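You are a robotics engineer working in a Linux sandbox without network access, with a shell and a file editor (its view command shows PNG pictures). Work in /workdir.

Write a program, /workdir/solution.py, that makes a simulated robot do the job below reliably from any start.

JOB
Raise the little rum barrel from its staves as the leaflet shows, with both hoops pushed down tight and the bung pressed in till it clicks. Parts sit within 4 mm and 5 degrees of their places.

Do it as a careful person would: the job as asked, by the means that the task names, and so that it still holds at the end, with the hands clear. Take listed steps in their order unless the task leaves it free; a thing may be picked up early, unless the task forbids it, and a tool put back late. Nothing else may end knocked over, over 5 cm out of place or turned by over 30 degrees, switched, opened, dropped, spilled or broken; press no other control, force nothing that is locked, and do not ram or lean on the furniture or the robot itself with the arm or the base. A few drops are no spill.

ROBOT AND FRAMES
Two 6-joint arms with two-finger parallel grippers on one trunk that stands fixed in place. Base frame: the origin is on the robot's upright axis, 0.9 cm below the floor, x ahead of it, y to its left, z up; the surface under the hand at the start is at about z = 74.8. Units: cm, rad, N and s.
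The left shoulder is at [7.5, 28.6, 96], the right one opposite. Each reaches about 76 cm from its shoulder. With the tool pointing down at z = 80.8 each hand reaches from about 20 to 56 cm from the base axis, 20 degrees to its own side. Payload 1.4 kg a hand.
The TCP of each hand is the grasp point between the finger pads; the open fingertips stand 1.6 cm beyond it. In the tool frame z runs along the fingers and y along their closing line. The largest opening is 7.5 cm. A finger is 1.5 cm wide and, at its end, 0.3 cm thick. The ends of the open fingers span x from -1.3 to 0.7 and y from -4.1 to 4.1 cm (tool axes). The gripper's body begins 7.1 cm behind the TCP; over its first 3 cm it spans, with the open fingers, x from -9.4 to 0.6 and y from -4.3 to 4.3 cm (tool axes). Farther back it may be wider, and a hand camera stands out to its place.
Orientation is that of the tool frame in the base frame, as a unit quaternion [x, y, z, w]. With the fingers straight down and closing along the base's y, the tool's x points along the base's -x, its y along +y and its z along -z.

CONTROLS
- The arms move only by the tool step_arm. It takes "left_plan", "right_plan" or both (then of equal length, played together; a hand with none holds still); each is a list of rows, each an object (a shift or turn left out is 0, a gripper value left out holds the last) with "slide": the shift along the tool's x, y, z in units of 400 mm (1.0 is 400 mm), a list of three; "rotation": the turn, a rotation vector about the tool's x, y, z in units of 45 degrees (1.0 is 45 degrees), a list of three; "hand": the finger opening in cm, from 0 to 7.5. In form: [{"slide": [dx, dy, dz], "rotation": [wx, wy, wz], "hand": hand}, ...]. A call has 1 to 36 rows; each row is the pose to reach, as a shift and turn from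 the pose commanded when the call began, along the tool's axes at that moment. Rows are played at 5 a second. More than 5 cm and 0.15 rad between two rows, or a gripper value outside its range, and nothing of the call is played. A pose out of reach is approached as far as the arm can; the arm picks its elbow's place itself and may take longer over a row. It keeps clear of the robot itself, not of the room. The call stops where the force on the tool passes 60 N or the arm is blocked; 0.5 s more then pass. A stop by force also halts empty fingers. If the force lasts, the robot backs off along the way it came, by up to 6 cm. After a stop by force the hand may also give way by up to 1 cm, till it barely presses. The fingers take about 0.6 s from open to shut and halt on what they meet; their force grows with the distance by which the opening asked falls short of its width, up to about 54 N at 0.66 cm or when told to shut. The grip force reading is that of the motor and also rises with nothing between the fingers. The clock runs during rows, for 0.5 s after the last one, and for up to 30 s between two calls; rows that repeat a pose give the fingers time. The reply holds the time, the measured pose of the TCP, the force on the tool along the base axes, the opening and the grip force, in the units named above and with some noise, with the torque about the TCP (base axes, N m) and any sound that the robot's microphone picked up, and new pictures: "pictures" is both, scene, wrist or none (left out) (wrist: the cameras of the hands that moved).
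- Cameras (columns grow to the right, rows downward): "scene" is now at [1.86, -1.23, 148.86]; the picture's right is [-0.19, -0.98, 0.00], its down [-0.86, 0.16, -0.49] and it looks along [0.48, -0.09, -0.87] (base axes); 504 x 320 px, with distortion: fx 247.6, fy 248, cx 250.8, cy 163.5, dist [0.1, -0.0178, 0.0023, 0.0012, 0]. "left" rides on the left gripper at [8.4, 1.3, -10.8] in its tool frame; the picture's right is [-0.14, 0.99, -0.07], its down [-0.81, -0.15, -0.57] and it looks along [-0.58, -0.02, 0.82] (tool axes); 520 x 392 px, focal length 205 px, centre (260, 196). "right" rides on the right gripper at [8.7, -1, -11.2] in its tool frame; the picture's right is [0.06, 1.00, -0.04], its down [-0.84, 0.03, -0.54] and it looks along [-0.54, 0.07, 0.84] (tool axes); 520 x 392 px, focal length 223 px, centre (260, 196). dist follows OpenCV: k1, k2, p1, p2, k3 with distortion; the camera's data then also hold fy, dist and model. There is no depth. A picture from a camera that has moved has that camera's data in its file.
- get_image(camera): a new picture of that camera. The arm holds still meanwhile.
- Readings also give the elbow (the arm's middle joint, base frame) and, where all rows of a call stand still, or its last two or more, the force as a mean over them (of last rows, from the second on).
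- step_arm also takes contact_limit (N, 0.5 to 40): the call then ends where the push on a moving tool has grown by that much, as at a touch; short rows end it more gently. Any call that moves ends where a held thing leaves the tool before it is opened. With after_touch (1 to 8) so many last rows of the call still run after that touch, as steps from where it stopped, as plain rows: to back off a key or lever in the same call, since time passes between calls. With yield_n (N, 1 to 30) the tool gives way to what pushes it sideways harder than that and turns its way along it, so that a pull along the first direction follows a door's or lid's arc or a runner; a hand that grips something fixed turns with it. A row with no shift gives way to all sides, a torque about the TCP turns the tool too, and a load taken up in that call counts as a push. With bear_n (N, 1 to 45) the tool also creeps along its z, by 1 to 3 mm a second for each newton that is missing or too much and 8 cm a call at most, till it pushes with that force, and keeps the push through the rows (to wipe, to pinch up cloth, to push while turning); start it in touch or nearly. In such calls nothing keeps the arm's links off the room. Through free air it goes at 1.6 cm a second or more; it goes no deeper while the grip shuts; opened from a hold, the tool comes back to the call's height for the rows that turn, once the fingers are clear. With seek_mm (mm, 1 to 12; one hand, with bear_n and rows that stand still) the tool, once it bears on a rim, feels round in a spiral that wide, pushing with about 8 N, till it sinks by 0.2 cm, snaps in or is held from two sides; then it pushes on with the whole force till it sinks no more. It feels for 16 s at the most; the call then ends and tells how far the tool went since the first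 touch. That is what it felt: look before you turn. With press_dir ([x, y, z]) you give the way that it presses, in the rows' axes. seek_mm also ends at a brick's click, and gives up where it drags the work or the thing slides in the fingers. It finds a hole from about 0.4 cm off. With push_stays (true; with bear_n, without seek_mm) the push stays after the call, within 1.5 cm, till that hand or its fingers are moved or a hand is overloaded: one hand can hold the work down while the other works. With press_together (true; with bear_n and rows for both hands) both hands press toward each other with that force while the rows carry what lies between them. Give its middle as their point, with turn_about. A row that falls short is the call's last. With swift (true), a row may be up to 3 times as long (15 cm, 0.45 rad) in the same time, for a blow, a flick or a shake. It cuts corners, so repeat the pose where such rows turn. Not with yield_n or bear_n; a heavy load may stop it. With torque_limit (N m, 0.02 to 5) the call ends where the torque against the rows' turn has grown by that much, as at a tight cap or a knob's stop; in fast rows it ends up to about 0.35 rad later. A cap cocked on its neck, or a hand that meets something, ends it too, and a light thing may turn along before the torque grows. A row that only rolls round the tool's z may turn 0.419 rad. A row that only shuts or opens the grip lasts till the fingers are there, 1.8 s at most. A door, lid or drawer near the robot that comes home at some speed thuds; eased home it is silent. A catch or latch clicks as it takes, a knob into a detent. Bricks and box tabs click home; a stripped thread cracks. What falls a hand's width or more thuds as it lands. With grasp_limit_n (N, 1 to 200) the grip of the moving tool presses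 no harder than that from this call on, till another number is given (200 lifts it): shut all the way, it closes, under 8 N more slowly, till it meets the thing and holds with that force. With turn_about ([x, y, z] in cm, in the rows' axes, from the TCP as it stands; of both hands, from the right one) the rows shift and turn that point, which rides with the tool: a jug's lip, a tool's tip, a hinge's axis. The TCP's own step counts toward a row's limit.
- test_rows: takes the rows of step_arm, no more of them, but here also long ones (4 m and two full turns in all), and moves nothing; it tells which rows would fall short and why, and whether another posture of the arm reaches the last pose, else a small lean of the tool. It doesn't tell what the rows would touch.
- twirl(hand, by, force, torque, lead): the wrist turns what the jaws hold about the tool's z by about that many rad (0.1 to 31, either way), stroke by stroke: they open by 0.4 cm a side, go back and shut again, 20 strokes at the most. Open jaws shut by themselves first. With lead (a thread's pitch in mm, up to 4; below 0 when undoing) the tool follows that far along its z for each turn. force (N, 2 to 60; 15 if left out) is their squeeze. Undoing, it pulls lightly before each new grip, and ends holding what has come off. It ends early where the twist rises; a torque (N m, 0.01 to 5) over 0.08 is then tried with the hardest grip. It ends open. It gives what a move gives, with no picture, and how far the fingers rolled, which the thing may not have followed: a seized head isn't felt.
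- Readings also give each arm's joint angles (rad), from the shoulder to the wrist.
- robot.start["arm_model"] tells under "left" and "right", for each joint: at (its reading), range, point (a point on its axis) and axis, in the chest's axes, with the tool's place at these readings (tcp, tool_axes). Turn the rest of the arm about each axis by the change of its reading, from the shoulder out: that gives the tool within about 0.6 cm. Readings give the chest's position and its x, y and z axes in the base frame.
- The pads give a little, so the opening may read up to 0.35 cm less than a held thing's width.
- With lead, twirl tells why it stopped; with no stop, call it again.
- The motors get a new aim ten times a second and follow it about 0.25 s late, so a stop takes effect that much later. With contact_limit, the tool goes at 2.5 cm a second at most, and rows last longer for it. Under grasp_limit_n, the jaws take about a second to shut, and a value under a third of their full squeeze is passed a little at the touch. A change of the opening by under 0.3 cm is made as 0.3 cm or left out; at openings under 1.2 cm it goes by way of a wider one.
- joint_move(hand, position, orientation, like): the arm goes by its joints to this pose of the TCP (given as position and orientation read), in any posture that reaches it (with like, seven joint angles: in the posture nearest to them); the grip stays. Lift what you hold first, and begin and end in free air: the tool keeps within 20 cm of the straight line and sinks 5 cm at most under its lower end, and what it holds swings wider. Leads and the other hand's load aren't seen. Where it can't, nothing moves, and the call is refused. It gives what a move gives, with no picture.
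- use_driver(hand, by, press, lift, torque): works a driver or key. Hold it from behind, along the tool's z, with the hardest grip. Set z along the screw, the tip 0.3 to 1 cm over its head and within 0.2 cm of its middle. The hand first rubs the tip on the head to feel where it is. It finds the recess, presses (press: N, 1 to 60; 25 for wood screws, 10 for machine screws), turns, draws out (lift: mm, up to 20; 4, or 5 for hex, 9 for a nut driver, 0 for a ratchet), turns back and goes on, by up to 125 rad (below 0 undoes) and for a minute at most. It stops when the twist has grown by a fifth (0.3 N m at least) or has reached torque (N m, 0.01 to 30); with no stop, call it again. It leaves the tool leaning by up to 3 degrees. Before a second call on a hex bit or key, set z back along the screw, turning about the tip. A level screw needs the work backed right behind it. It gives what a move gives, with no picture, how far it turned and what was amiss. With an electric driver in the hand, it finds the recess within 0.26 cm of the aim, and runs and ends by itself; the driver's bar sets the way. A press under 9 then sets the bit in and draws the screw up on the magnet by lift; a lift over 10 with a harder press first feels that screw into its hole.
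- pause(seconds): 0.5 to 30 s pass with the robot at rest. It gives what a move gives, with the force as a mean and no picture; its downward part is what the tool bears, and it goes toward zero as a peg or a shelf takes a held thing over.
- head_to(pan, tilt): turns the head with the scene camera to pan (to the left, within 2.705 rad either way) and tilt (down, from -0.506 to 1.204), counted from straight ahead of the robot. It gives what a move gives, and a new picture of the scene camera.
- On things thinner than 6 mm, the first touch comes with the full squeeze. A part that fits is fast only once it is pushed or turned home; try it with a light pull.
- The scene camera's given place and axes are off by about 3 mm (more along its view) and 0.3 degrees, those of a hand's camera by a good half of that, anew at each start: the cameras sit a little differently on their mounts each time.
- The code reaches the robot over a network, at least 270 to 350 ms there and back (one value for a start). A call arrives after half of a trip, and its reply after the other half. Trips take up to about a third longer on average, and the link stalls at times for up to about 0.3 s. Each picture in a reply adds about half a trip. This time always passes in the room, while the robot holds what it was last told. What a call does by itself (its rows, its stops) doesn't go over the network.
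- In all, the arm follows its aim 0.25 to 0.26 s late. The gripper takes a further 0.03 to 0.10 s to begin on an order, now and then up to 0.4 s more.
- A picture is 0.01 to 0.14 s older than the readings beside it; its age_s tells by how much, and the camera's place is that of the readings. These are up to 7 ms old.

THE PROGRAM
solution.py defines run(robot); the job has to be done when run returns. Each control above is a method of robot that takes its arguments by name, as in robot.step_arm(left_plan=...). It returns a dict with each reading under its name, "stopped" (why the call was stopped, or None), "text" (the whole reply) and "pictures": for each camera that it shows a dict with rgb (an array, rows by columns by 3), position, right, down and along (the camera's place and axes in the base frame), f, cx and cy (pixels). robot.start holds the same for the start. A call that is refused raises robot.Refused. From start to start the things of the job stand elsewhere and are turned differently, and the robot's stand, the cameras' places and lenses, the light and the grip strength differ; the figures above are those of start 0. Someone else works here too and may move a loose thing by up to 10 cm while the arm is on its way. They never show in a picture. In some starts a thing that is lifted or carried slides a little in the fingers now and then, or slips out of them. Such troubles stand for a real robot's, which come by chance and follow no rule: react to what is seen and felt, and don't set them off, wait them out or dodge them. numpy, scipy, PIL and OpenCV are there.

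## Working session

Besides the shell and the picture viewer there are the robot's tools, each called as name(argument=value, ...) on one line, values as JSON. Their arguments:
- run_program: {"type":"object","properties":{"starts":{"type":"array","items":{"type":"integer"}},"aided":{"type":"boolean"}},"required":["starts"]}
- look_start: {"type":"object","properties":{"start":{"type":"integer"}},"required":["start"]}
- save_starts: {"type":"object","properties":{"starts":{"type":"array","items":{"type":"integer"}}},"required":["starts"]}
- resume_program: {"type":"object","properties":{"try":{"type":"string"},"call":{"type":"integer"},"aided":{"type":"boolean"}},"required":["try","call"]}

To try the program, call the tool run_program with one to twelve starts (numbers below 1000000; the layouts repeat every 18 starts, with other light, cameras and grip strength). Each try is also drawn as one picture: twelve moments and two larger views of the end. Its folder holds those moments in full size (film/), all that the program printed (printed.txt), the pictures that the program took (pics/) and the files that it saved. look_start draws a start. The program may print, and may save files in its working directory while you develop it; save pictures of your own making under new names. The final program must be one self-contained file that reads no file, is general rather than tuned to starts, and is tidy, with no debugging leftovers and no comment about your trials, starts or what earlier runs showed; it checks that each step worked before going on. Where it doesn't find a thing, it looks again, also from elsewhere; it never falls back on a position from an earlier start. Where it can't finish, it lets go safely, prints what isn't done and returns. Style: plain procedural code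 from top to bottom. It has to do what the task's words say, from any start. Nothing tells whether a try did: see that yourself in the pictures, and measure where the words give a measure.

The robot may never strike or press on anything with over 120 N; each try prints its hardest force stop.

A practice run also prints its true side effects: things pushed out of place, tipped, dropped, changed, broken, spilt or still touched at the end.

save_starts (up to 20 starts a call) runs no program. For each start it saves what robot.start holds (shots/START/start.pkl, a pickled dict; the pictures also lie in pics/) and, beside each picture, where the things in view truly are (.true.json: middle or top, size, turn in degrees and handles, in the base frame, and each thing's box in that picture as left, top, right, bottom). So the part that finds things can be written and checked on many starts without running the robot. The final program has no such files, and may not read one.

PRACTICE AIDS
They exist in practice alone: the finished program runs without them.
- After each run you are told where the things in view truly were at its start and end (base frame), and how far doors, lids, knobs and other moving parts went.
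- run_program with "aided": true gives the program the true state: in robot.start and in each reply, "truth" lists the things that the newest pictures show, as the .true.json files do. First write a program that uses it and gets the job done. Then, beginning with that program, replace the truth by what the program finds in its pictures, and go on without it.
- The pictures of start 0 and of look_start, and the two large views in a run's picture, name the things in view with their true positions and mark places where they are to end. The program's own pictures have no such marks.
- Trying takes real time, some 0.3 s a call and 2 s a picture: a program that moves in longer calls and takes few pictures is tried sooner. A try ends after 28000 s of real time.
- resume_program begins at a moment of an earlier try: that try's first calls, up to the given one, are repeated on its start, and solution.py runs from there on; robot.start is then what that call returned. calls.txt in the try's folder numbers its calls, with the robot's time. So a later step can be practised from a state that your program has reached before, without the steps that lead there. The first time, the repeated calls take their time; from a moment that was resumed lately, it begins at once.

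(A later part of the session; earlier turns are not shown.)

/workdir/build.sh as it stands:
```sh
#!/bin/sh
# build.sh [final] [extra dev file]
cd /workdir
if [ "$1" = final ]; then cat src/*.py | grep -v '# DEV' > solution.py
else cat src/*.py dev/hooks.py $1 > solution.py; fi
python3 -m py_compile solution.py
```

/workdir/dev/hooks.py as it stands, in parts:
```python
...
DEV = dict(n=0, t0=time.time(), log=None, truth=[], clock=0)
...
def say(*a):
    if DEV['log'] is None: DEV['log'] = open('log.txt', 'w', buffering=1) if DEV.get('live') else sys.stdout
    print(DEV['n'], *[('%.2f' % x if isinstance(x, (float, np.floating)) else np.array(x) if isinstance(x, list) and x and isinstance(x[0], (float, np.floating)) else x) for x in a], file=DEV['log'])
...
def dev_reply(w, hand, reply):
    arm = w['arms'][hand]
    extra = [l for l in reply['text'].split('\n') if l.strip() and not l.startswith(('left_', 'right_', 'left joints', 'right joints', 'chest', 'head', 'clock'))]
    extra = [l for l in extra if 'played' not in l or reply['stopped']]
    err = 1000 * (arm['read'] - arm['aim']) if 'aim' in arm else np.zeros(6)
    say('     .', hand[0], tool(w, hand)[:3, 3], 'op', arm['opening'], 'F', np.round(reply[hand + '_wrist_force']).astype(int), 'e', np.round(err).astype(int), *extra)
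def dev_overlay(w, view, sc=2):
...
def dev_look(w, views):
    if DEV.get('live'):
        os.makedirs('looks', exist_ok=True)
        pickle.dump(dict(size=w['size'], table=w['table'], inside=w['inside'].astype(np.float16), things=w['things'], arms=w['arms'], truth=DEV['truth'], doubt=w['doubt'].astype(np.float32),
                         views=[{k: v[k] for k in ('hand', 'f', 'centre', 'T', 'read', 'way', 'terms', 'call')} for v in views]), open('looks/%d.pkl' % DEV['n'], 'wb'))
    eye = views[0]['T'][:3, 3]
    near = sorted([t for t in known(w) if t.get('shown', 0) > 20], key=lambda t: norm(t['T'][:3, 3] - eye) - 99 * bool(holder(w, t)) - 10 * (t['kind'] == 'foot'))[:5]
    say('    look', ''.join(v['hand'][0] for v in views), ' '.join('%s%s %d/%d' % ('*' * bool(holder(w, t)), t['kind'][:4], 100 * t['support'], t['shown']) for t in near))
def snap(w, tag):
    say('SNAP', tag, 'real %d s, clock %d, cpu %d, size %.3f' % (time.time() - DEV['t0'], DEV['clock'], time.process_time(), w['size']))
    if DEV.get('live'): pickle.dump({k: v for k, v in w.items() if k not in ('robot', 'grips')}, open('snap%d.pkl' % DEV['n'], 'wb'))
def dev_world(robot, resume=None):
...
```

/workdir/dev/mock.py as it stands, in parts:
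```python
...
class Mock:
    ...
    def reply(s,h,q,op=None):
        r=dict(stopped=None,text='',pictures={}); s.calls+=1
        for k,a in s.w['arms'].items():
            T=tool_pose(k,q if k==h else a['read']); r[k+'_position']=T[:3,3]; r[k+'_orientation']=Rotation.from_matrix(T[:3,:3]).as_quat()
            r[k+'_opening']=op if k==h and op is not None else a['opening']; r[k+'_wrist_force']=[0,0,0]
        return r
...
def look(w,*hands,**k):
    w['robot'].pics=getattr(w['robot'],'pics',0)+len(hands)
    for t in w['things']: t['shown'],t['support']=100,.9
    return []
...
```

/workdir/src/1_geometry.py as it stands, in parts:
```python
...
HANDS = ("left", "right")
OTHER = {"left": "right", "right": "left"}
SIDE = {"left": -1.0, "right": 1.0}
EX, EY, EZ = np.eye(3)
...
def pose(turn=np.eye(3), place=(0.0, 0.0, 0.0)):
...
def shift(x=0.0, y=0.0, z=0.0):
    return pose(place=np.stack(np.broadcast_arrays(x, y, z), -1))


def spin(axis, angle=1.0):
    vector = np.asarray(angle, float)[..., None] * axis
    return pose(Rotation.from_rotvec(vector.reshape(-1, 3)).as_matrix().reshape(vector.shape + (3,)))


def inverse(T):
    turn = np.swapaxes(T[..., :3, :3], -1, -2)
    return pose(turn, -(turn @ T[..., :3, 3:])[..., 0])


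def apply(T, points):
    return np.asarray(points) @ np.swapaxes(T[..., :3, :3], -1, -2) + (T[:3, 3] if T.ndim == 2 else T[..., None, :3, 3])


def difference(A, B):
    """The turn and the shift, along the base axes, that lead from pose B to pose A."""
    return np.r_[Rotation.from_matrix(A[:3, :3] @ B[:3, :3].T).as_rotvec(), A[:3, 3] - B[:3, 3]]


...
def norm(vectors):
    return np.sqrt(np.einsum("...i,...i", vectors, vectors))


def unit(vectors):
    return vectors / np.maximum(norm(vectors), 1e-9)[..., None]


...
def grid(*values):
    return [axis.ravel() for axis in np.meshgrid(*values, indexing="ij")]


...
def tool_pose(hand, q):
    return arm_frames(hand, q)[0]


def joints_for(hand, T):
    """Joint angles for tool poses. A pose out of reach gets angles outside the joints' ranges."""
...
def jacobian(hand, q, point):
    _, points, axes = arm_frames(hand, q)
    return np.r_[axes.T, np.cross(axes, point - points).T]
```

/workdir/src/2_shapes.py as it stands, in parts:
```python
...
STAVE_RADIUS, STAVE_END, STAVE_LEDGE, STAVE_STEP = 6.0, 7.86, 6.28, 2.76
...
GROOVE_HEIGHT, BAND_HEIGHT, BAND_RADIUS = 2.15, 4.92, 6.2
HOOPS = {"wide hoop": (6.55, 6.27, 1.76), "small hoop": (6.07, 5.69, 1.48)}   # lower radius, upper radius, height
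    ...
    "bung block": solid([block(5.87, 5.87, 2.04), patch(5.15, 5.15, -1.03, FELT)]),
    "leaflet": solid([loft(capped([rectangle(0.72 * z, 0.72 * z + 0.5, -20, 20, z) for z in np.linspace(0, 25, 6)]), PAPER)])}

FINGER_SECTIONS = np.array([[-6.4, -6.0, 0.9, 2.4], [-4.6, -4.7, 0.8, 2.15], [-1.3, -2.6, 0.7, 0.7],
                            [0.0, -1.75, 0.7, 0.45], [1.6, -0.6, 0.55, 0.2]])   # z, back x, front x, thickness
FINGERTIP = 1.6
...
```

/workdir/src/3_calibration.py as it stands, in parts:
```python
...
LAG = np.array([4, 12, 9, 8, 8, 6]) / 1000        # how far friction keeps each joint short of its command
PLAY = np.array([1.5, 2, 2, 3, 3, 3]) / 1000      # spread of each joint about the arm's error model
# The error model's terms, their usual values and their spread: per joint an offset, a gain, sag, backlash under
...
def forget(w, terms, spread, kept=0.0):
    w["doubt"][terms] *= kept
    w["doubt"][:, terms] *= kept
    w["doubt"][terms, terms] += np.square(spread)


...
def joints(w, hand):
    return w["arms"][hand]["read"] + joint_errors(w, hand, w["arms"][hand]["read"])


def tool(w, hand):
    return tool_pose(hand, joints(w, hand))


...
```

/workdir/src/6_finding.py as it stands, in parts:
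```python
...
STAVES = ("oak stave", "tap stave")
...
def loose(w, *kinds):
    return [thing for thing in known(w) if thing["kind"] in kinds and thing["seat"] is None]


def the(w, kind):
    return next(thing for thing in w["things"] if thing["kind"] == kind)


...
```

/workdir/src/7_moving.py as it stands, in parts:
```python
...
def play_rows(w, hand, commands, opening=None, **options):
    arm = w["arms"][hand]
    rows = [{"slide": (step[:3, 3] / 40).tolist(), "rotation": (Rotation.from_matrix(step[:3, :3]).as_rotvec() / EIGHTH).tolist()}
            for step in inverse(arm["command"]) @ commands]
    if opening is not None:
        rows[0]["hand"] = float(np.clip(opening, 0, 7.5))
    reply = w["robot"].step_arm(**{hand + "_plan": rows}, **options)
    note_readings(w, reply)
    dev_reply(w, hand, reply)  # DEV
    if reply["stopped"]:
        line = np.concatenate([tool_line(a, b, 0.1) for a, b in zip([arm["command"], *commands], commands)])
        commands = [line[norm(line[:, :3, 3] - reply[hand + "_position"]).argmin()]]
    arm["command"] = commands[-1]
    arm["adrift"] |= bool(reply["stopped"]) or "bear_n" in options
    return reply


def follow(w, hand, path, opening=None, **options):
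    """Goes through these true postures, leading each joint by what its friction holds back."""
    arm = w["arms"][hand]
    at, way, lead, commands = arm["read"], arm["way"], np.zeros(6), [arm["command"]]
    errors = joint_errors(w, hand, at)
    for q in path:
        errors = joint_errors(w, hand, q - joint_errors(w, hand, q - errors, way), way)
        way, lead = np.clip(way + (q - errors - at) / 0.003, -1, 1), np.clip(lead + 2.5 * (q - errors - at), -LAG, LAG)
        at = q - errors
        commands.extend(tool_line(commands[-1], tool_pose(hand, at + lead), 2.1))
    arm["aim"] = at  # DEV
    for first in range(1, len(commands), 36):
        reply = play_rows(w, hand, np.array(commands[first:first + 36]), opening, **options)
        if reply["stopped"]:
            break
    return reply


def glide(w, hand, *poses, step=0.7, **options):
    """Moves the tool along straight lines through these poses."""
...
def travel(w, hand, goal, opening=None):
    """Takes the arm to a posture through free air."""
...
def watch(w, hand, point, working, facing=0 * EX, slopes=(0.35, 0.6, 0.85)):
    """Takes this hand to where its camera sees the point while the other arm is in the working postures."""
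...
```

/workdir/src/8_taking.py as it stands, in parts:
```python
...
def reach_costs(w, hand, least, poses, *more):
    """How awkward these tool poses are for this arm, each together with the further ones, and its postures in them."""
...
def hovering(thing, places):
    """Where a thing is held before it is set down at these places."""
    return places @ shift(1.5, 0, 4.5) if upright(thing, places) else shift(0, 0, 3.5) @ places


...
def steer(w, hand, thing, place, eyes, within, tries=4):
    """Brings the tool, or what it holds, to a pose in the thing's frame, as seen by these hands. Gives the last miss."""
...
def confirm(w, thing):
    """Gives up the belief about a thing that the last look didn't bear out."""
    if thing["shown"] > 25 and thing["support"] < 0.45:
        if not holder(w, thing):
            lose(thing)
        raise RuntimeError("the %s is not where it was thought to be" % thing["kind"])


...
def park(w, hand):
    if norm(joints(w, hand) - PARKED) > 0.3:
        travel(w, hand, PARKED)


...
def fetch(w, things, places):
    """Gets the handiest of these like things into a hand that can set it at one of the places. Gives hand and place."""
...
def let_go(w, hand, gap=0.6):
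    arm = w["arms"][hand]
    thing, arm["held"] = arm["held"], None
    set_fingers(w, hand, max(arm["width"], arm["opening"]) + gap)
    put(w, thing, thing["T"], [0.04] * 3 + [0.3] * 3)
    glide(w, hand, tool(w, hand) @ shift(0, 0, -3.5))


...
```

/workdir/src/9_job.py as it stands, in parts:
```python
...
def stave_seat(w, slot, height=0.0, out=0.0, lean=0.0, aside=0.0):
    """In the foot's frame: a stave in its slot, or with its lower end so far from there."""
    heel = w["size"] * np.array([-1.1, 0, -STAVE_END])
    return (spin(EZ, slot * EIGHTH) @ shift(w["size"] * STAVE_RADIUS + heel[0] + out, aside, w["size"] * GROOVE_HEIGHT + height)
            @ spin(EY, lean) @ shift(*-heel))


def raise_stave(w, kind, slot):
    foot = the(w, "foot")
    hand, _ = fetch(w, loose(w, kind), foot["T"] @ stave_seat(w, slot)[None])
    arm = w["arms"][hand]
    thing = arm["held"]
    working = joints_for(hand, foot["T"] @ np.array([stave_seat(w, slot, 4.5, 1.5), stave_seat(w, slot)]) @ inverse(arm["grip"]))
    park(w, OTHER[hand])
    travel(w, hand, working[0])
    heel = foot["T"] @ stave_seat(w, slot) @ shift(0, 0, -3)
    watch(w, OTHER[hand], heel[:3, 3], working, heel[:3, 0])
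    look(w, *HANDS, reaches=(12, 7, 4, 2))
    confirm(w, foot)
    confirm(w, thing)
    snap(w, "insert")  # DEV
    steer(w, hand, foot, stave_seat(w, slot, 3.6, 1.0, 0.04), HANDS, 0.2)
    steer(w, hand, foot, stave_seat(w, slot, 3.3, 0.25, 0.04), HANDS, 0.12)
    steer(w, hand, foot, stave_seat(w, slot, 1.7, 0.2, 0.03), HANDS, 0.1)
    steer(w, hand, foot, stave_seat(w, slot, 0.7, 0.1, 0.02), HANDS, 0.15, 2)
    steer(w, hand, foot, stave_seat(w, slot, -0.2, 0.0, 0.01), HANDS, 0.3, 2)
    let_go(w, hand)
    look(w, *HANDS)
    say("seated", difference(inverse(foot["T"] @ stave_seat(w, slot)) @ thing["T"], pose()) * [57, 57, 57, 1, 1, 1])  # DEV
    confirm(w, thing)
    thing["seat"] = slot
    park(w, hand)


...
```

View /workdir/pics/m.png

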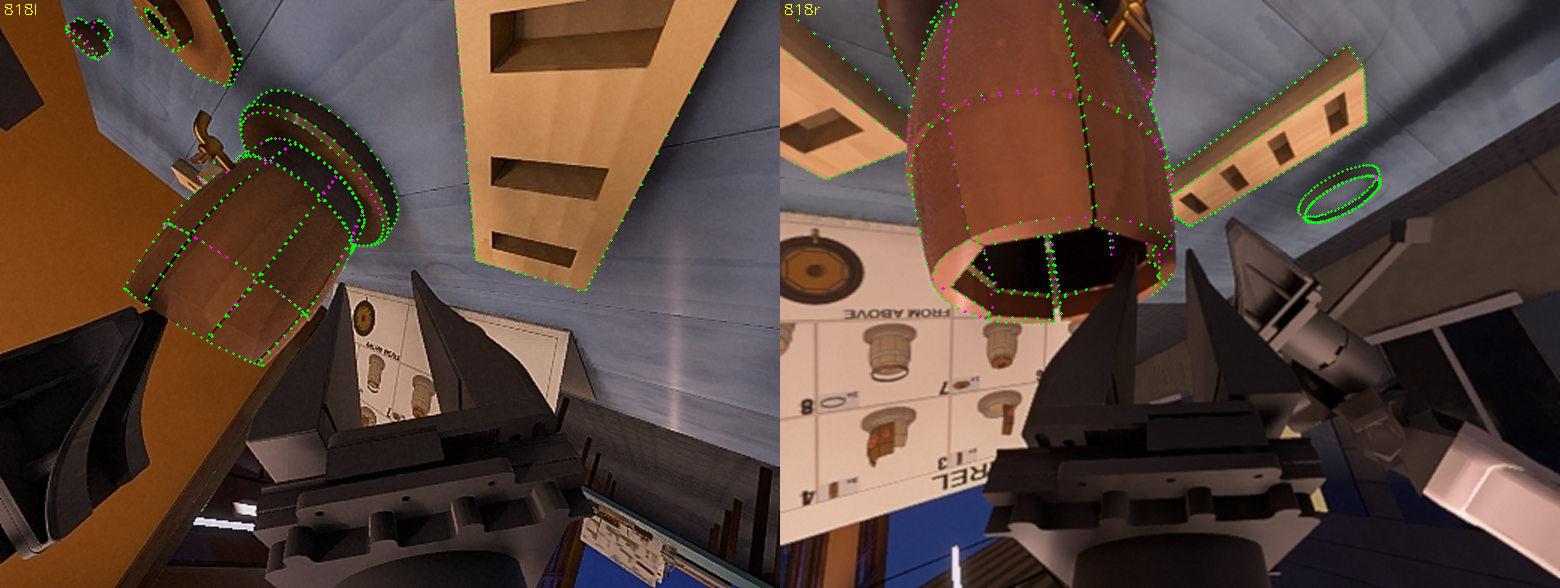

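```bash
cd /workdir && python3 - <<'E'
import re
p='src/9_job.py'; s=open(p).read()
old=s[s.index('def raise_stave'):s.index('    snap(w, "insert")')]
new='''def bring(w, things, places, point, facing=0 * EX):
    """Holds one of these like things over one of these places in the foot's frame, with the other hand watching the point."""
    foot = the(w, "foot")
    hand, number = fetch(w, things, foot["T"] @ places)
    arm = w["arms"][hand]
    thing, place = arm["held"], foot["T"] @ places[number]
    working = joints_for(hand, np.array([hovering(thing, place), place]) @ inverse(arm["grip"]))
    park(w, OTHER[hand])
    travel(w, hand, working[0])
    watch(w, OTHER[hand], apply(foot["T"], point), working, foot["T"][:3, :3] @ facing)
    look(w, *HANDS, reaches=(12, 7, 4, 2))
    confirm(w, foot)
    confirm(w, thing)
    return hand, thing, places[number]


def raise_stave(w, kind, slot):
    foot, seat = the(w, "foot"), stave_seat(w, slot)
    hand, thing, _ = bring(w, loose(w, kind), seat[None], apply(seat, -3 * EZ), seat[:3, 0])
'''
s=s.replace(old,new); open(p,'w').write(s)
E
cat > dev/r3.py <<'E'
RESUME = ('023',820)
TOP = GROOVE_HEIGHT + 2 * STAVE_END
def rel(w, kind):
    T = inverse(the(w, 'foot')['T']) @ the(w, kind)['T']
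    say('REL', kind, T[:3, 3], 'z/size %.2f' % (T[2, 3] / w['size']), 'tilt', np.degrees(T[:2, 2]))
def leans(w):
    F = the(w, 'foot')['T']
    say('LEANS', np.array([np.degrees(difference(inverse(F @ stave_seat(w, t['seat'])) @ t['T'], pose())[:2]) for t in sorted([t for t in w['things'] if t['kind'] in STAVES], key=lambda t: t['seat'])]).T.round(1).tolist())
def run(robot):
    w = dev_world(robot, RESUME)
    try:
        foot = the(w, 'foot'); leans(w)
        places = shift(0, 0, w['size'] * TOP - 0.7) @ spin(EZ, np.arange(24) * np.pi / 12)
        hand, thing, place = bring(w, [the(w, 'wide hoop')], places, w['size'] * TOP * EZ)
        w['place'] = place; snap(w, 'over')
        for h in (1.5, 0.6, 0):
            steer(w, hand, foot, shift(0, 0, h) @ place, HANDS, 0.15, 3); rel(w, 'wide hoop')
        snap(w, 'down')
        let_go(w, hand)
        thing['T'] = shift(0, 0, -2) @ thing['T']
        look(w, *HANDS, reaches=(30, 20, 12, 7, 4, 2)); rel(w, 'wide hoop'); leans(w)
        snap(w, 'dropped')
    except Exception:
        say(traceback.format_exc())
E
./build.sh dev/r3.py
```

```text
(no output)
```

resume_program(try="023_start15", call=820, aided=true)

```text
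start 15: the program ran to its end; ended at 1348 s after 46 calls; force stops 0; side effects: none; picture: runs/024_start15/film.png
truly, at the start (base frame, cm): barrel foot middle [41.9, -1.6, 77.1], turned -103.0 degrees; tap stave middle [26.6, 26.9, 76.1], turned 136.0 degrees; oak stave middle [58.6, 0.5, 75.7], turned 178.0 degrees; oak stave middle [24.4, 10.5, 75.7], turned 77.0 degrees; oak stave middle [52.4, 25.6, 75.7], turned 76.0 degrees; oak stave middle [48.6, -28.1, 75.7], turned -57.0 degrees; oak stave middle [28.5, -41.9, 75.7], turned 41.0 degrees; oak stave middle [28.8, -12.8, 75.7], turned -95.0 degrees; oak stave middle [59.1, -29.3, 76.5], turned -152.0 degrees; wide hoop middle [47.8, -40.3, 75.4], turned -76.0 degrees; small hoop middle [42.5, 43.4, 75.3], turned 172.0 degrees; barrel head middle [27.3, -2.0, 75.7], turned -84.0 degrees; barrel bung middle [21.9, -15.8, 75.9], turned -93.0 degrees; bung block middle [35.4, -35.9, 75.6], turned -67.0 degrees; stave block middle [41.5, 20.3, 76.1], turned -111.0 degrees; stave block middle [45.1, -19.2, 76.1], turned -45.0 degrees
truly, at the end (base frame, cm): barrel foot middle [41.9, -1.6, 77.1], turned -103.0 degrees; tap stave middle [35.0, 0.2, 84.7], turned -104.0 degrees; oak stave middle [46.6, 1.3, 84.7], turned 122.0 degrees; oak stave middle [39.1, 3.1, 84.7], turned -149.0 degrees; oak stave middle [44.8, -6.1, 84.7], turned 30.0 degrees; oak stave middle [43.2, 3.7, 84.7], turned 167.0 degrees; oak stave middle [40.7, -6.5, 84.7], turned -13.0 degrees; oak stave middle [47.3, -2.9, 84.7], turned 76.0 degrees; oak stave middle [37.3, -4.2, 84.7], turned -59.0 degrees; wide hoop middle [42.1, -1.1, 90.5], turned -69.0 degrees; small hoop middle [42.5, 43.4, 75.3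], turned 172.0 degrees; barrel head middle [27.3, -2.0, 75.7], turned -84.0 degrees; barrel bung middle [21.9, -15.8, 75.9], turned -93.0 degrees; stave block middle [45.1, -19.2, 76.1], turned -45.0 degrees; stave block middle [41.5, 20.3, 76.1], turned -111.0 degrees; leaflet middle [74.6, -6.2, 88.6], turned -91.0 degrees
```

```bash
cd /workdir && cut -c1-170 runs/024*/log.txt
```

```text
820 LEANS [[-0.0, 0.2, 0.1, -0.0, -0.1, 0.5, 0.2, 0.2], [1.1, 1.1, 0.4, -0.4, 0.9, 1.3, 0.8, 0.1]]
820 placing [1.14 0.98]
820 take wide hoop [ 47.81 -40.21  74.46] right costs [inf 6.9] grip [ 2.56 -5.55  2.16] [ 0.48  0.12 -0.87] 2.10
821      . l [ 32.61  42.92 106.46] op 3.27 F [ 0  0 -1] e [ 0 -5  3  1  3  1]
822      . r [ 48.49 -46.26  81.05] op 1.98 F [ 2 -1  2] e [ 0 -5  3  6  4  2]
823     look r wide 71/170 stav 83/115
824      . r [ 49.99 -45.82  78.36] op 1.98 F [-3  1  1] e [-2 -4  6  1 -3 -3]
825     look r wide 63/156 stav 89/99
825   steer right miss 0.15 [ 0.04  0.08 -0.12] [-0.1  -0.14  0.03]
826      . r [ 50.92 -45.51  76.67] op 1.98 F [-5  1  1] e [-2 -3  0  9 -1 -5]
827     look r wide 61/147 stav 93/86
827   steer right miss 0.14 [-0.01  0.03 -0.14] [-0.2  -0.09 -0.23]
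828      . r [ 50.99 -45.55  76.71] op 0.18 F [-4  1  1] e [-1 -4  1  4  6  3]
829      . r [ 50.64 -45.47  82.02] op 0.18 F [ 3  0 -4] e [-3 11  4  3  2 -3]
830   inspect 27 0.71 0.72 [ 0.08  0.02  0.12  0.89  0.28 -0.44]
830     look r *wide 71/141 stav 71/83
830 SNAP held real 213 s, clock 1303, cpu 2, size 0.993
831      . r [52.12 -6.27 98.74] op 0.18 F [ 4  0 -2] e [-151   47  -12 -269 -364 -142]
832      . r [45.32 -7.31 96.95] op 0.18 F [ 1  1 -1] e [-2  9  0 16  4 -7]
833      . l [38.88 10.43 97.9 ] op 3.27 F [3 1 1] e [-1  1  1 -1  5  0]
835     look lr *wide 83/328 oak  78/98 oak  80/109 tap  81/94 foot 87/157
835 SNAP over real 239 s, clock 1323, cpu 3, size 0.993
836      . r [45.14 -7.03 95.04] op 0.18 F [5 4 0] e [ 1  7  0 17  5 -2]
838     look lr *wide 83/328 oak  68/92 oak  76/113 tap  88/104 foot 89/172
838   steer right miss 0.81 [-0.36 -0.28 -0.53] [-0.99  1.12 -0.12]
839      . r [45.22 -6.98 94.98] op 0.18 F [ 2  1 -2] e [ 0  6  5  6  7 -2]
841     look lr *wide 83/328 oak  69/92 oak  73/108 tap  90/102 foot 88/167
841   steer right miss 0.74 [-0.24 -0.21 -0.55] [-0.83  0.81 -0.13]
842      . r [45.2  -6.94 94.97] op 0.18 F [ 1  1 -2] e [ 0  9 -1 12  5 -2]
844     look lr *wide 82/328 oak  70/92 oak  75/108 tap  89/103 foot 88/167
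844   steer right miss 0.73 [-0.23 -0.18 -0.55] [-0.87  0.83 -0.12]
844 REL wide hoop [ 0.18  0.24 18.  ] z/size 18.12 tilt [-0.57 -1.05]
845      . r [45.15 -7.   94.32] op 0.18 F [3 1 0] e [ 1  7 -6 21  6 -2]
847     look lr *wide 82/302 oak  68/95 oak  73/112 tap  90/108 foot 87/172
847   steer right miss 0.55 [-0.3  -0.21 -0.3 ] [-0.84  0.89 -0.31]
848      . r [45.11 -6.91 94.17] op 0.18 F [ 1  2 -1] e [-1  8 -3 18  1 -6]
850     look lr *wide 82/295 oak  72/95 oak  71/107 tap  88/110 foot 88/176
850   steer right miss 0.66 [-0.32 -0.28 -0.39] [-0.73  0.99 -0.07]
851      . r [45.16 -6.97 94.16] op 0.18 F [-2 -2 -2] e [ 0  8 -4 18  2 -2]
853     look lr *wide 82/299 oak  70/94 oak  69/108 tap  89/108 foot 88/175
853   steer right miss 0.65 [-0.31 -0.26 -0.39] [-0.74  0.97 -0.26]
853 REL wide hoop [ 0.24  0.33 17.26] z/size 17.38 tilt [-0.75 -0.96]
854      . r [45.16 -6.9  93.69] op 0.18 F [3 2 0] e [-1  4  0 15 -2 -6]
856     look lr *wide 85/288 oak  70/96 oak  71/107 tap  88/113 foot 87/173
856   steer right miss 0.53 [-0.35 -0.18 -0.26] [-0.53  0.88 -0.15]
857      . r [45.21 -6.91 93.72] op 0.18 F [2 2 0] e [-1  4 -2 14  3 -4]
859     look lr *wide 88/289 oak  70/97 oak  70/98 tap  89/114 foot 87/176
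859   steer right miss 0.51 [-0.31 -0.2  -0.26] [-0.59  0.7  -0.07]
860      . r [45.24 -6.89 93.72] op 0.18 F [-2  0 -2] e [ 1  4 -2 14  4 -3]
862     look lr *wide 87/289 oak  71/96 oak  70/95 tap  87/114 foot 87/179
862   steer right miss 0.51 [-0.31 -0.19 -0.27] [-0.61  0.72 -0.27]
862 REL wide hoop [ 0.25  0.27 16.78] z/size 16.89 tilt [-0.54 -0.78]
862 SNAP down real 274 s, clock 1342, cpu 5, size 0.993
863      . r [45.33 -6.81 93.75] op 0.96 F [-1  0 -1] e [ 0  3 -1  7  3 -1]
864      . r [43.84 -7.64 96.59] op 0.96 F [-1 -1 -1] e [ 0  3  4 -3  1 -4]
866     look lr wide 87/206 oak  66/101 oak  74/118 tap  68/129 foot 86/187
866 REL wide hoop [-0.06 -0.58 14.88] z/size 14.99 tilt [-0.44 -0.62]
866 LEANS [[0.2, 0.4, -0.0, 0.2, -0.2, 0.1, 0.3, 0.5], [1.0, -0.2, -0.3, -0.2, 0.6, 0.4, 0.6, 1.2]]
866 SNAP dropped real 281 s, clock 1347, cpu 5, size 0.993
```

```bash
cd /workdir && python3 dev/lk.py 24 2 1.4 862 866-
```

```text
(no output)
```

View /workdir/pics/m.png

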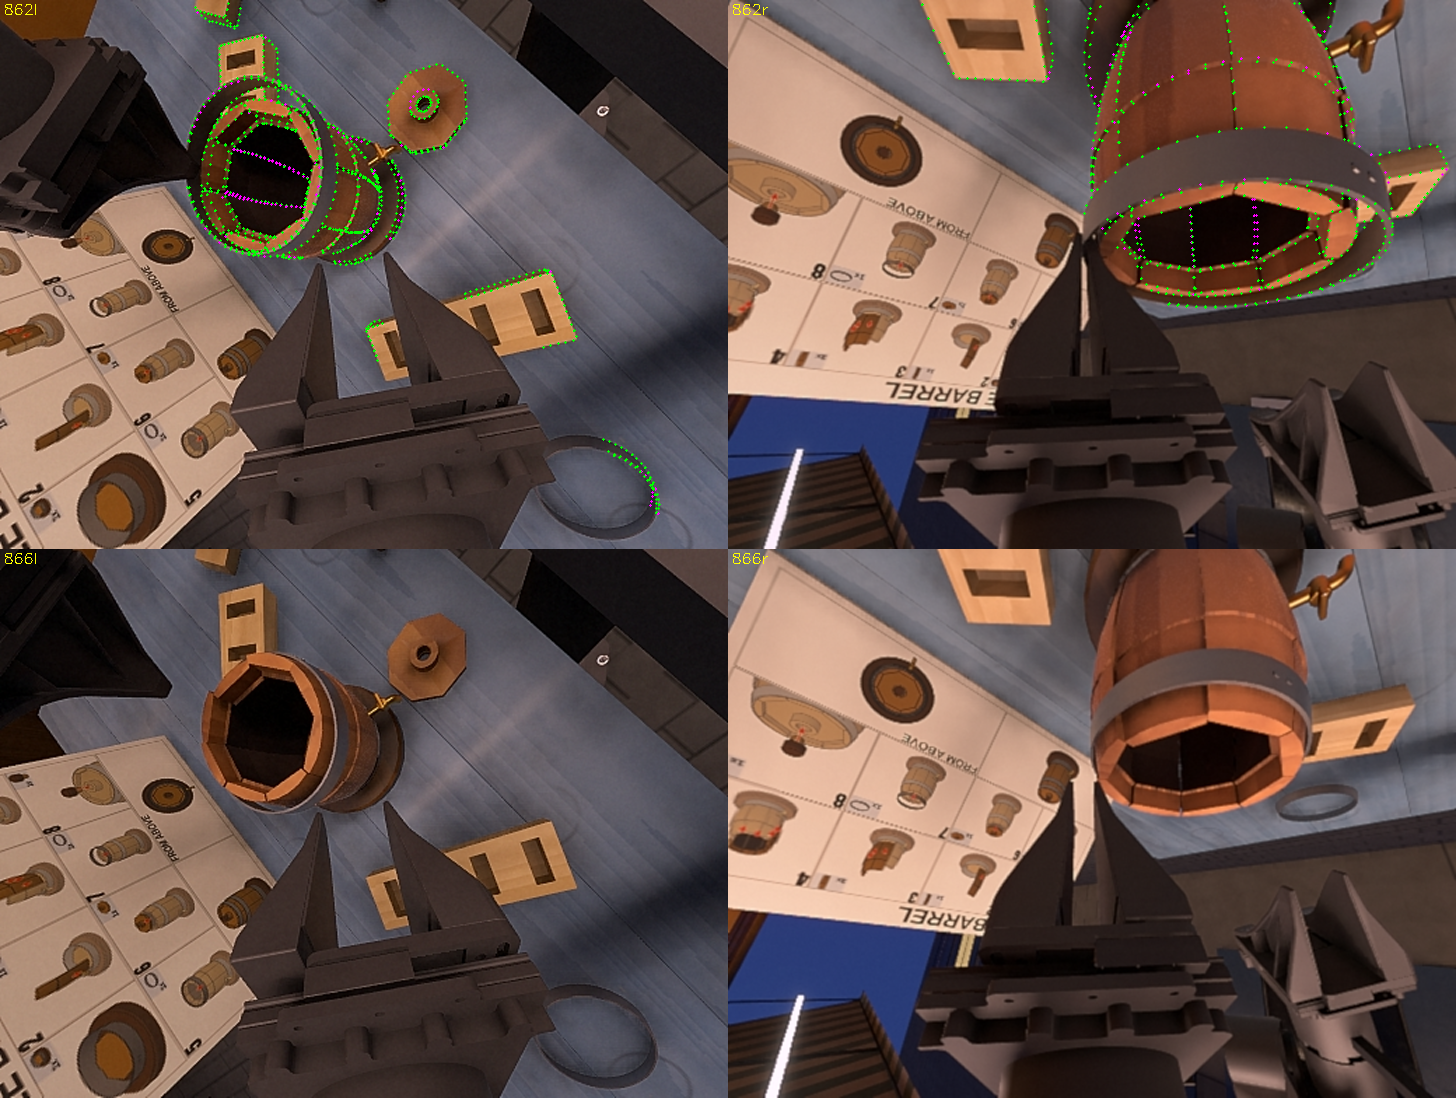

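```bash
cd /workdir && python3 - <<'E'
p='src/7_moving.py'; s=open(p).read()
s=s.replace('''def follow(w, hand, path, opening=None, **options):
    """Goes through these true postures, leading each joint by what its friction holds back."""
''','''def strain(w, hand, q, push):
    """How far the soft joints' commands have to lead them, to bear what the hand holds and to push so with the fingertips."""
    arm, T = w["arms"][hand], tool_pose(hand, q)
    torque = push @ jacobian(hand, q, apply(T, FINGERTIP * EZ))[3:]
    if arm["held"]:
        torque += WEIGHTS[arm["held"]["kind"]] * jacobian(hand, q, (T @ arm["grip"])[:3, 3])[5]
    return torque / STIFFNESS


def follow(w, hand, path, opening=None, push=0 * EZ, **options):
    """Goes through these true postures, leading each joint by what its friction and its load hold back."""
''')
s=s.replace("tool_pose(hand, at + lead), 2.1)","tool_pose(hand, at + lead + strain(w, hand, q, push)), 2.1)")
open(p,'w').write(s)
p='src/3_calibration.py'; s=open(p).read()
s=s.replace('''PLAY = np.array(''','''STIFFNESS = np.array([8000, 8000, 8000, 1000, 1000, 1000])      # of the joints, in N cm per rad
PLAY = np.array(''',1)
open(p,'w').write(s)
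p='src/2_shapes.py'; s=open(p).read()
s=s.replace('''FINGER_SECTIONS = ''','''WEIGHTS = {"oak stave": 0.5, "tap stave": 0.6, "foot": 3.0, "wide hoop": 0.7, "small hoop": 0.55, "head": 0.4, "bung": 0.1}      # N

FINGER_SECTIONS = ''',1).replace('PAPER)])}\n\nWEIGHTS','PAPER)])}\nWEIGHTS')
open(p,'w').write(s)
p='dev/hooks.py'; s=open(p).read()
s=s.replace("    say('     .', hand[0]","""    if DEV.get('live'):
        with open('moves.pkl', 'ab') as f: pickle.dump(dict(n=DEV['n'], hand=hand, cmd=DEV.get('cmd'), aim=arm.get('aim'), read=arm['read'], F=reply[hand + '_wrist_force'], M=reply[hand + '_ft_torque'], held=arm['held'] and arm['held']['kind'], grip=arm.get('grip'), stopped=reply['stopped']), f)
    say('     .', hand[0]""")
open(p,'w').write(s)
p='src/7_moving.py'; s=open(p).read()
s=s.replace("    dev_reply(w, hand, reply)  # DEV","    DEV['cmd'] = commands[-1]; dev_reply(w, hand, reply)  # DEV")
open(p,'w').write(s)
E
cat > dev/common.py <<'E'
TOP = GROOVE_HEIGHT + 2 * STAVE_END
def rel(w, kind):
    T = inverse(the(w, 'foot')['T']) @ the(w, kind)['T']
    say('REL', kind, T[:3, 3], 'z/size %.2f' % (T[2, 3] / w['size']), 'tilt', np.degrees(T[:2, 2]), 'sup %.2f' % the(w, kind)['support'])
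def leans(w):
    F = the(w, 'foot')['T']
    say('LEANS', np.array([np.degrees(difference(inverse(F @ stave_seat(w, t['seat'])) @ t['T'], pose())[:2]) for t in sorted([t for t in w['things'] if t['kind'] in STAVES and t['seat'] is not None], key=lambda t: t['seat'])]).T.round(1).tolist())
E
cat dev/common.py >> dev/hooks.py; rm dev/common.py
cat > dev/r3.py <<'E'
RESUME = ('024',866)
def rim_poses(w, kind):
    _, upper, height = HOOPS[kind]
    lean, flip, slant = grid([0.25, 0.35], [0, np.pi], [-0.2, 0, 0.2, 0.4])
    tools = shift(0, w['size'] * upper + 0.05, w['size'] * height) @ spin(EX, np.pi - lean) @ spin(EZ, flip) @ spin(EY, -slant) @ shift(0, 0, -FINGERTIP)
    return spin(EZ, np.arange(24) * np.pi / 12)[:, None] @ tools, abs(slant - 0.1)
def run(robot):
    w = dev_world(robot, RESUME)
    try:
        foot = the(w, 'foot'); thing = the(w, 'wide hoop')
        tools, own = rim_poses(w, 'wide hoop')
        T = thing['T'] @ tools
        costs = {h: reach_costs(w, h, 0.1, T, shift(0, 0, -2.5) @ T, T @ shift(0, 0, -3))[0] + own - 0.5 * SIDE[h] * T[..., 1, 2] / 0.3 for h in HANDS}
        total = costs['left'].min(1) + np.roll(costs['right'].min(1), 12)
        say(total); k = total.argmin()
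        place = {h: tools[n, costs[h][n].argmin()] for h, n in zip(HANDS, (k, k - 12))}
        for h in HANDS: park(w, h)
        for h in HANDS:
            travel(w, h, joints_for(h, thing['T'] @ place[h] @ shift(0, 0, -3)), 0); say(joints(w, h))
        look(w, *HANDS)
        for h in HANDS:
            steer(w, h, thing, place[h] @ shift(0, 0, -0.8), HANDS, 0.12, 3)
        w['place'] = place; snap(w, 'ready')
        for force in (2, 5, 10, 15, 20, 25):
            for h in HANDS:
                aim = thing['T'] @ place[h]
                glide(w, h, aim, push=force * (0.17 * unit((thing['T'] - aim)[:3, 3] * [1, 1, 0]) - EZ))
                say('  tip', apply(inverse(aim) @ tool(w, h), FINGERTIP * EZ) - FINGERTIP * EZ)
            forget(w, thing['terms'], [0.05] * 3 + [0.3, 0.3, 0.6], 1.0)
            look(w, *HANDS, reaches=(12, 7, 4, 2)); rel(w, 'wide hoop')
        leans(w)
        for h in HANDS: glide(w, h, thing['T'] @ place[h] @ shift(0, 0, -3))
        look(w, *HANDS, reaches=(12, 7, 4, 2)); rel(w, 'wide hoop')
        snap(w, 'pressed')
    except Exception:
        say(traceback.format_exc())
E
./build.sh dev/r3.py
```

```text
(no output)
```

resume_program(try="024_start15", call=866, aided=true)

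```text
start 15: the program ran to its end; ended at 1423 s after 49 calls; force stops 0; side effects: none; picture: runs/025_start15/film.png
truly, at the start (base frame, cm): barrel foot middle [41.9, -1.6, 77.1], turned -103.0 degrees; tap stave middle [26.6, 26.9, 76.1], turned 136.0 degrees; oak stave middle [58.6, 0.5, 75.7], turned 178.0 degrees; oak stave middle [24.4, 10.5, 75.7], turned 77.0 degrees; oak stave middle [52.4, 25.6, 75.7], turned 76.0 degrees; oak stave middle [48.6, -28.1, 75.7], turned -57.0 degrees; oak stave middle [28.5, -41.9, 75.7], turned 41.0 degrees; oak stave middle [28.8, -12.8, 75.7], turned -95.0 degrees; oak stave middle [59.1, -29.3, 76.5], turned -152.0 degrees; wide hoop middle [47.8, -40.3, 75.4], turned -76.0 degrees; small hoop middle [42.5, 43.4, 75.3], turned 172.0 degrees; barrel head middle [27.3, -2.0, 75.7], turned -84.0 degrees; barrel bung middle [21.9, -15.8, 75.9], turned -93.0 degrees; bung block middle [35.4, -35.9, 75.6], turned -67.0 degrees; stave block middle [41.5, 20.3, 76.1], turned -111.0 degrees; stave block middle [45.1, -19.2, 76.1], turned -45.0 degrees
truly, at the end (base frame, cm): barrel foot middle [41.9, -1.6, 77.1], turned -103.0 degrees; tap stave middle [35.1, 0.0, 84.7], turned -103.0 degrees; oak stave middle [46.6, 1.3, 84.7], turned 122.0 degrees; oak stave middle [39.2, 2.9, 84.7], turned -149.0 degrees; oak stave middle [44.7, -6.3, 84.7], turned 31.0 degrees; oak stave middle [43.2, 3.7, 84.7], turned 167.0 degrees; oak stave middle [40.7, -6.9, 84.7], turned -14.0 degrees; oak stave middle [47.3, -3.0, 84.7], turned 76.0 degrees; oak stave middle [37.4, -4.5, 84.7], turned -59.0 degrees; wide hoop middle [42.3, -1.7, 90.2], turned -70.0 degrees; small hoop middle [42.5, 43.4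, 75.3], turned 172.0 degrees; barrel head middle [27.3, -2.0, 75.7], turned -84.0 degrees; barrel bung middle [21.9, -15.8, 75.9], turned -93.0 degrees; stave block middle [45.1, -19.2, 76.1], turned -45.0 degrees; stave block middle [41.5, 20.3, 76.1], turned -111.0 degrees; bung block middle [35.4, -35.9, 75.6], turned -67.0 degrees
```

```bash
cd /workdir && cut -c1-170 runs/025*/log.txt
```

```text
866 [-0.61 -0.54 -0.56 -0.38   inf   inf   inf   inf   inf   inf   inf   inf   inf   inf   inf   inf   inf   inf   inf   inf   inf -0.46 -0.57 -0.57]
867      . l [ 32.6   42.85 106.43] op 3.27 F [2 1 0] e [ 0  1 -3  7 -1  1]
868      . r [ 32.76 -42.84 106.48] op 0.96 F [ 2 -1  1] e [-1 -2 -1 -1 -6 -1]
869      . l [40.99  6.59 95.48] op 0.00 F [-2  1 -1] e [ 0  5 -6  3  1  2]
869 [0.45 0.41 1.47 0.93 1.36 0.56]
870      . r [41.26 -9.09 95.56] op 0.00 F [-5 -1 -2] e [ 0 -2  2  4  4  5]
870 [0.39 0.4  1.48 0.96 1.33 0.44]
872     look lr wide 94/152 oak  64/103 tap  65/137 foot 92/284 oak  71/101
873      . l [41.34  6.01 93.48] op 0.00 F [0 1 2] e [-2  1  1  2  0 -1]
875     look lr wide 93/145 oak  67/101 tap  70/137 foot 92/288 oak  71/94
875   steer left miss 0.13 [0.   0.12 0.06] [-0.11  0.21 -0.24]
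876      . l [41.33  5.96 93.51] op 0.00 F [ 0  1 -1] e [-2  1  0  3 -2 -1]
878     look lr wide 95/146 oak  67/100 tap  69/134 foot 91/291 oak  76/96
878   steer left miss 0.11 [0.02 0.08 0.06] [-0.16  0.21 -0.2 ]
879      . r [41.65 -8.32 93.53] op 0.00 F [ 0 -1  1] e [-1  0  1  3  3  5]
881     look lr wide 95/138 oak  71/97 tap  69/130 foot 91/284 oak  84/87
881   steer right miss 0.19 [ 0.12 -0.1   0.1 ] [0.32 0.35 0.43]
882      . r [41.64 -8.32 93.45] op 0.00 F [ 0  1 -2] e [-2  3  0  3  1 -4]
884     look lr wide 94/138 oak  71/96 tap  71/131 foot 91/285 oak  83/92
884   steer right miss 0.19 [ 0.09 -0.11  0.12] [0.24 0.39 0.08]
885      . r [41.64 -8.34 93.42] op 0.00 F [2 2 0] e [-1  2  2  2  2 -3]
887     look lr wide 95/138 oak  72/97 tap  72/129 foot 90/285 oak  80/95
887   steer right miss 0.18 [ 0.06 -0.1   0.14] [0.18 0.36 0.08]
887 SNAP ready real 97 s, clock 1381, cpu 1, size 0.993
888      . l [41.2   5.85 92.38] op 0.00 F [ 2 -2  2] e [-1  4 10  6 -1 -1]
888   tip [0.42 0.39 0.28]
889      . r [41.61 -8.25 92.4 ] op 0.00 F [ 0 -2  2] e [-1 11 -3 16  6 -6]
889   tip [ 0.32 -0.41  0.28]
891     look lr wide 95/130 oak  65/95 tap  74/132 foot 92/290 oak  80/86
891 REL wide hoop [-0.14 -0.53 14.98] z/size 15.08 tilt [0.19 0.12] sup 0.96
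892      . l [40.79  6.11 91.19] op 0.00 F [-6  4 -1] e [ 1 24 24 11  6 -6]
892   tip [1.19 1.11 1.23]
893      . r [41.18 -8.67 91.49] op 0.00 F [5 1 0] e [-2 19 13 16 24 -6]
893   tip [ 0.8  -1.12  0.89]
895     look lr oak  23/92 wide 95/125 tap  62/135 foot 90/305 oak  76/72
895 REL wide hoop [-0.34 -0.17 14.79] z/size 14.89 tilt [-0.95  2.33] sup 0.95
896      . l [40.42  6.1  89.71] op 0.00 F [-5  2 -2] e [ 7 52 37 22 30 -1]
896   tip [2.07 2.05 2.51]
897      . r [40.34 -9.44 89.83] op 0.00 F [4 1 1] e [ 8 31 36 26 44 -3]
897   tip [ 1.92 -1.98  1.64]
899     look lr oak  23/77 tap  70/135 wide 94/123 foot 90/314 oak  70/52
899 REL wide hoop [-0.36 -0.14 14.77] z/size 14.87 tilt [-1.06  2.06] sup 0.94
900      . l [39.96  6.43 88.16] op 0.00 F [-1 -1 -1] e [ 8 84 47 25 37 -5]
900   tip [2.82 2.9  3.71]
901      . r [ 39.78 -10.05  87.84] op 0.00 F [-2  0 -1] e [ 10  68  55  28  64 -13]
901   tip [ 2.88 -3.33  3.12]
903     look lr oak  26/72 tap  71/135 wide 95/112 foot 91/292 oak  80/41
903 REL wide hoop [-0.37 -0.11 14.74] z/size 14.84 tilt [-1.34  1.92] sup 0.96
904      . l [39.42  6.92 86.81] op 0.00 F [ 1 -1 -2] e [ 14 108  59  32  53  -6]
904   tip [3.57 3.83 4.69]
905      . r [ 39.06 -10.67  86.16] op 0.00 F [ 3  1 -2] e [ 12 102  65  40  83 -18]
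905   tip [ 3.89 -4.61  4.28]
907     look lr oak  41/63 tap  72/131 foot 90/263 wide 94/102 oak  76/36
907 REL wide hoop [-0.41 -0.01 14.68] z/size 14.78 tilt [-1.5   1.28] sup 0.94
908      . l [38.7   7.52 85.19] op 0.00 F [ 1 -1 -2] e [ 18 132  80  38  75 -17]
908   tip [4.69 5.01 5.7 ]
909      . r [ 38.32 -11.24  84.99] op 0.00 F [ 3  0 -1] e [ 17 125  78  47  98 -22]
909   tip [ 4.69 -5.58  5.1 ]
911     look lr oak  69/42 tap  66/107 foot 90/256 wide 96/73 oak  70/24
911 REL wide hoop [-0.42 -0.07 14.68] z/size 14.78 tilt [-1.64  1.77] sup 0.96
911 LEANS [[-0.0, 0.2, -0.6, -0.1, -0.3, -0.4, 0.3, 0.2], [-0.1, -0.1, 0.1, 0.1, 0.9, -0.2, 0.4, 0.7]]
912      . l [41.47  6.   95.5 ] op 0.00 F [-1  0 -3] e [ 0  7 -3  5 -1 -1]
913      . r [41.21 -9.8  94.83] op 0.00 F [-1  1 -1] e [ 0 -1  8  0  5 -2]
915     look lr wide 91/151 oak  76/100 tap  76/136 foot 90/286 oak  80/95
915 REL wide hoop [-0.39 -0.08 14.7 ] z/size 14.80 tilt [-1.53  1.92] sup 0.92
915 SNAP pressed real 141 s, clock 1421, cpu 3, size 0.993
```

```bash
cd /workdir && python3 dev/lk.py 25 4 3.5 887-:215,130,315,220 891-:215,130,315,220 895-:215,130,315,220 899-:215,130,315,220
```

```text
(no output)
```

View /workdir/pics/m.png

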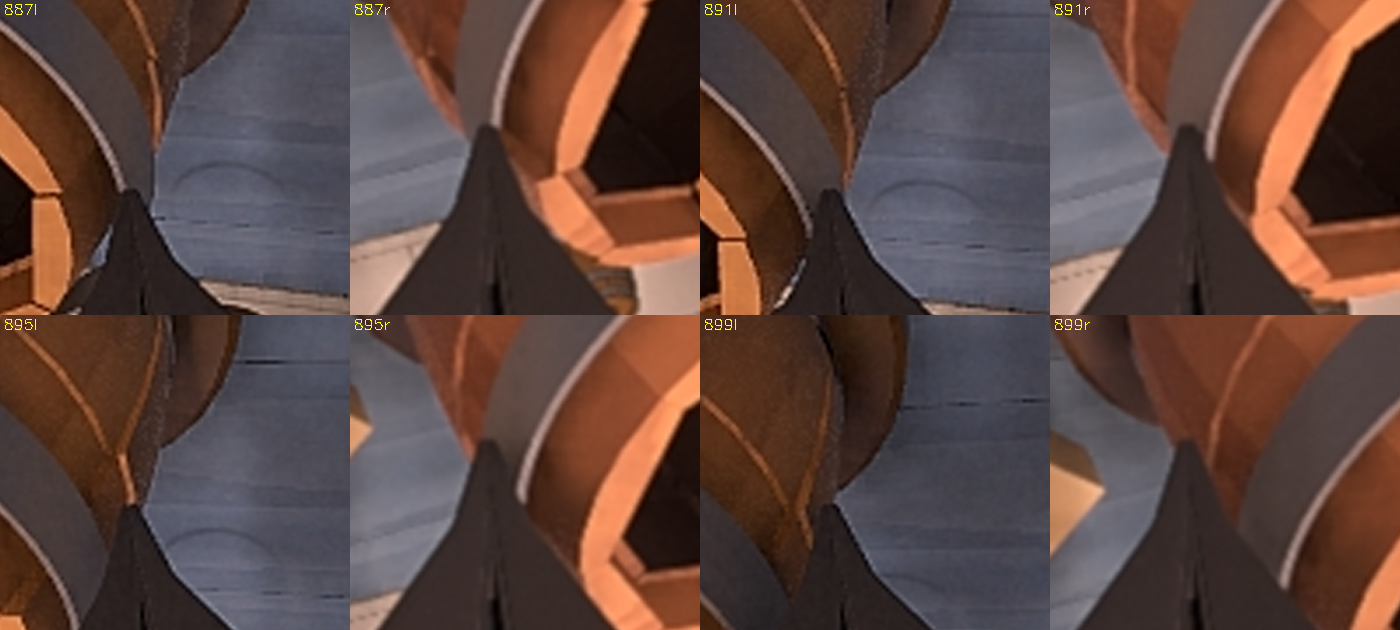

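```bash
cd /workdir && cat > dev/r3.py <<'E'
RESUME = ('025',887)
def run(robot):
    w = dev_world(robot, RESUME)
    try:
        foot = the(w, 'foot'); thing = the(w, 'wide hoop'); place = w['place']
        inward = {h: unit(-place[h][:3, 3] * [1, 1, 0]) for h in HANDS}
        for h in HANDS:
            steer(w, h, thing, shift(*0.35 * inward[h] + 0.4 * EZ) @ place[h], HANDS, 0.12, 1)
            glide(w, h, thing['T'] @ shift(*0.35 * inward[h] - 0.4 * EZ) @ place[h], step=0.3)
        for force in (2, 5, 10, 15, 20, 25, 25):
            for h in HANDS:
                aim = thing['T'] @ shift(*0.35 * inward[h] - 0.2 * EZ) @ place[h]
                glide(w, h, aim, push=force * (0.25 * thing['T'][:3, :3] @ inward[h] - EZ))
                tip = apply(inverse(thing['T']) @ tool(w, h), FINGERTIP * EZ)
                say('  tip r, z', norm(tip[:2]), tip[2])
            forget(w, thing['terms'], [0.05] * 3 + [0.3, 0.3, 0.6], 1.0)
            look(w, *HANDS, reaches=(20, 12, 7, 4, 2)); rel(w, 'wide hoop')
            if min(apply(inverse(thing['T']) @ tool(w, h), FINGERTIP * EZ)[2] for h in HANDS) < 0: break
        leans(w)
        for h in HANDS: glide(w, h, thing['T'] @ place[h] @ shift(0, 0, -3))
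        look(w, *HANDS, reaches=(12, 7, 4, 2)); rel(w, 'wide hoop')
        snap(w, 'pressed')
    except Exception:
        say(traceback.format_exc())
E
./build.sh dev/r3.py
```

```text
(no output)
```

resume_program(try="025_start15", call=887, aided=true)

```text
start 15: the program ran to its end; ended at 1422 s after 40 calls; force stops 0; side effects: none; picture: runs/026_start15/film.png
truly, at the start (base frame, cm): barrel foot middle [41.9, -1.6, 77.1], turned -103.0 degrees; tap stave middle [26.6, 26.9, 76.1], turned 136.0 degrees; oak stave middle [58.6, 0.5, 75.7], turned 178.0 degrees; oak stave middle [24.4, 10.5, 75.7], turned 77.0 degrees; oak stave middle [52.4, 25.6, 75.7], turned 76.0 degrees; oak stave middle [48.6, -28.1, 75.7], turned -57.0 degrees; oak stave middle [28.5, -41.9, 75.7], turned 41.0 degrees; oak stave middle [28.8, -12.8, 75.7], turned -95.0 degrees; oak stave middle [59.1, -29.3, 76.5], turned -152.0 degrees; wide hoop middle [47.8, -40.3, 75.4], turned -76.0 degrees; small hoop middle [42.5, 43.4, 75.3], turned 172.0 degrees; barrel head middle [27.3, -2.0, 75.7], turned -84.0 degrees; barrel bung middle [21.9, -15.8, 75.9], turned -93.0 degrees; bung block middle [35.4, -35.9, 75.6], turned -67.0 degrees; stave block middle [41.5, 20.3, 76.1], turned -111.0 degrees; stave block middle [45.1, -19.2, 76.1], turned -45.0 degrees
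truly, at the end (base frame, cm): barrel foot middle [41.9, -1.6, 77.1], turned -103.0 degrees; tap stave middle [35.1, 0.1, 84.7], turned -104.0 degrees; oak stave middle [46.6, 1.2, 84.7], turned 122.0 degrees; oak stave middle [39.2, 2.9, 84.7], turned -149.0 degrees; oak stave middle [44.9, -6.3, 84.7], turned 32.0 degrees; oak stave middle [43.3, 3.6, 84.7], turned 167.0 degrees; oak stave middle [40.7, -7.0, 84.7], turned -13.0 degrees; oak stave middle [47.3, -2.9, 84.7], turned 77.0 degrees; oak stave middle [37.3, -4.4, 84.7], turned -59.0 degrees; wide hoop middle [42.1, -1.8, 89.2], turned -69.0 degrees; small hoop middle [42.5, 43.4, 75.3], turned 172.0 degrees; barrel head middle [27.3, -2.0, 75.7], turned -84.0 degrees; barrel bung middle [21.9, -15.8, 75.9], turned -93.0 degrees; stave block middle [45.1, -19.2, 76.1], turned -45.0 degrees; stave block middle [41.5, 20.3, 76.1], turned -111.0 degrees; bung block middle [35.4, -35.9, 75.6], turned -67.0 degrees
```

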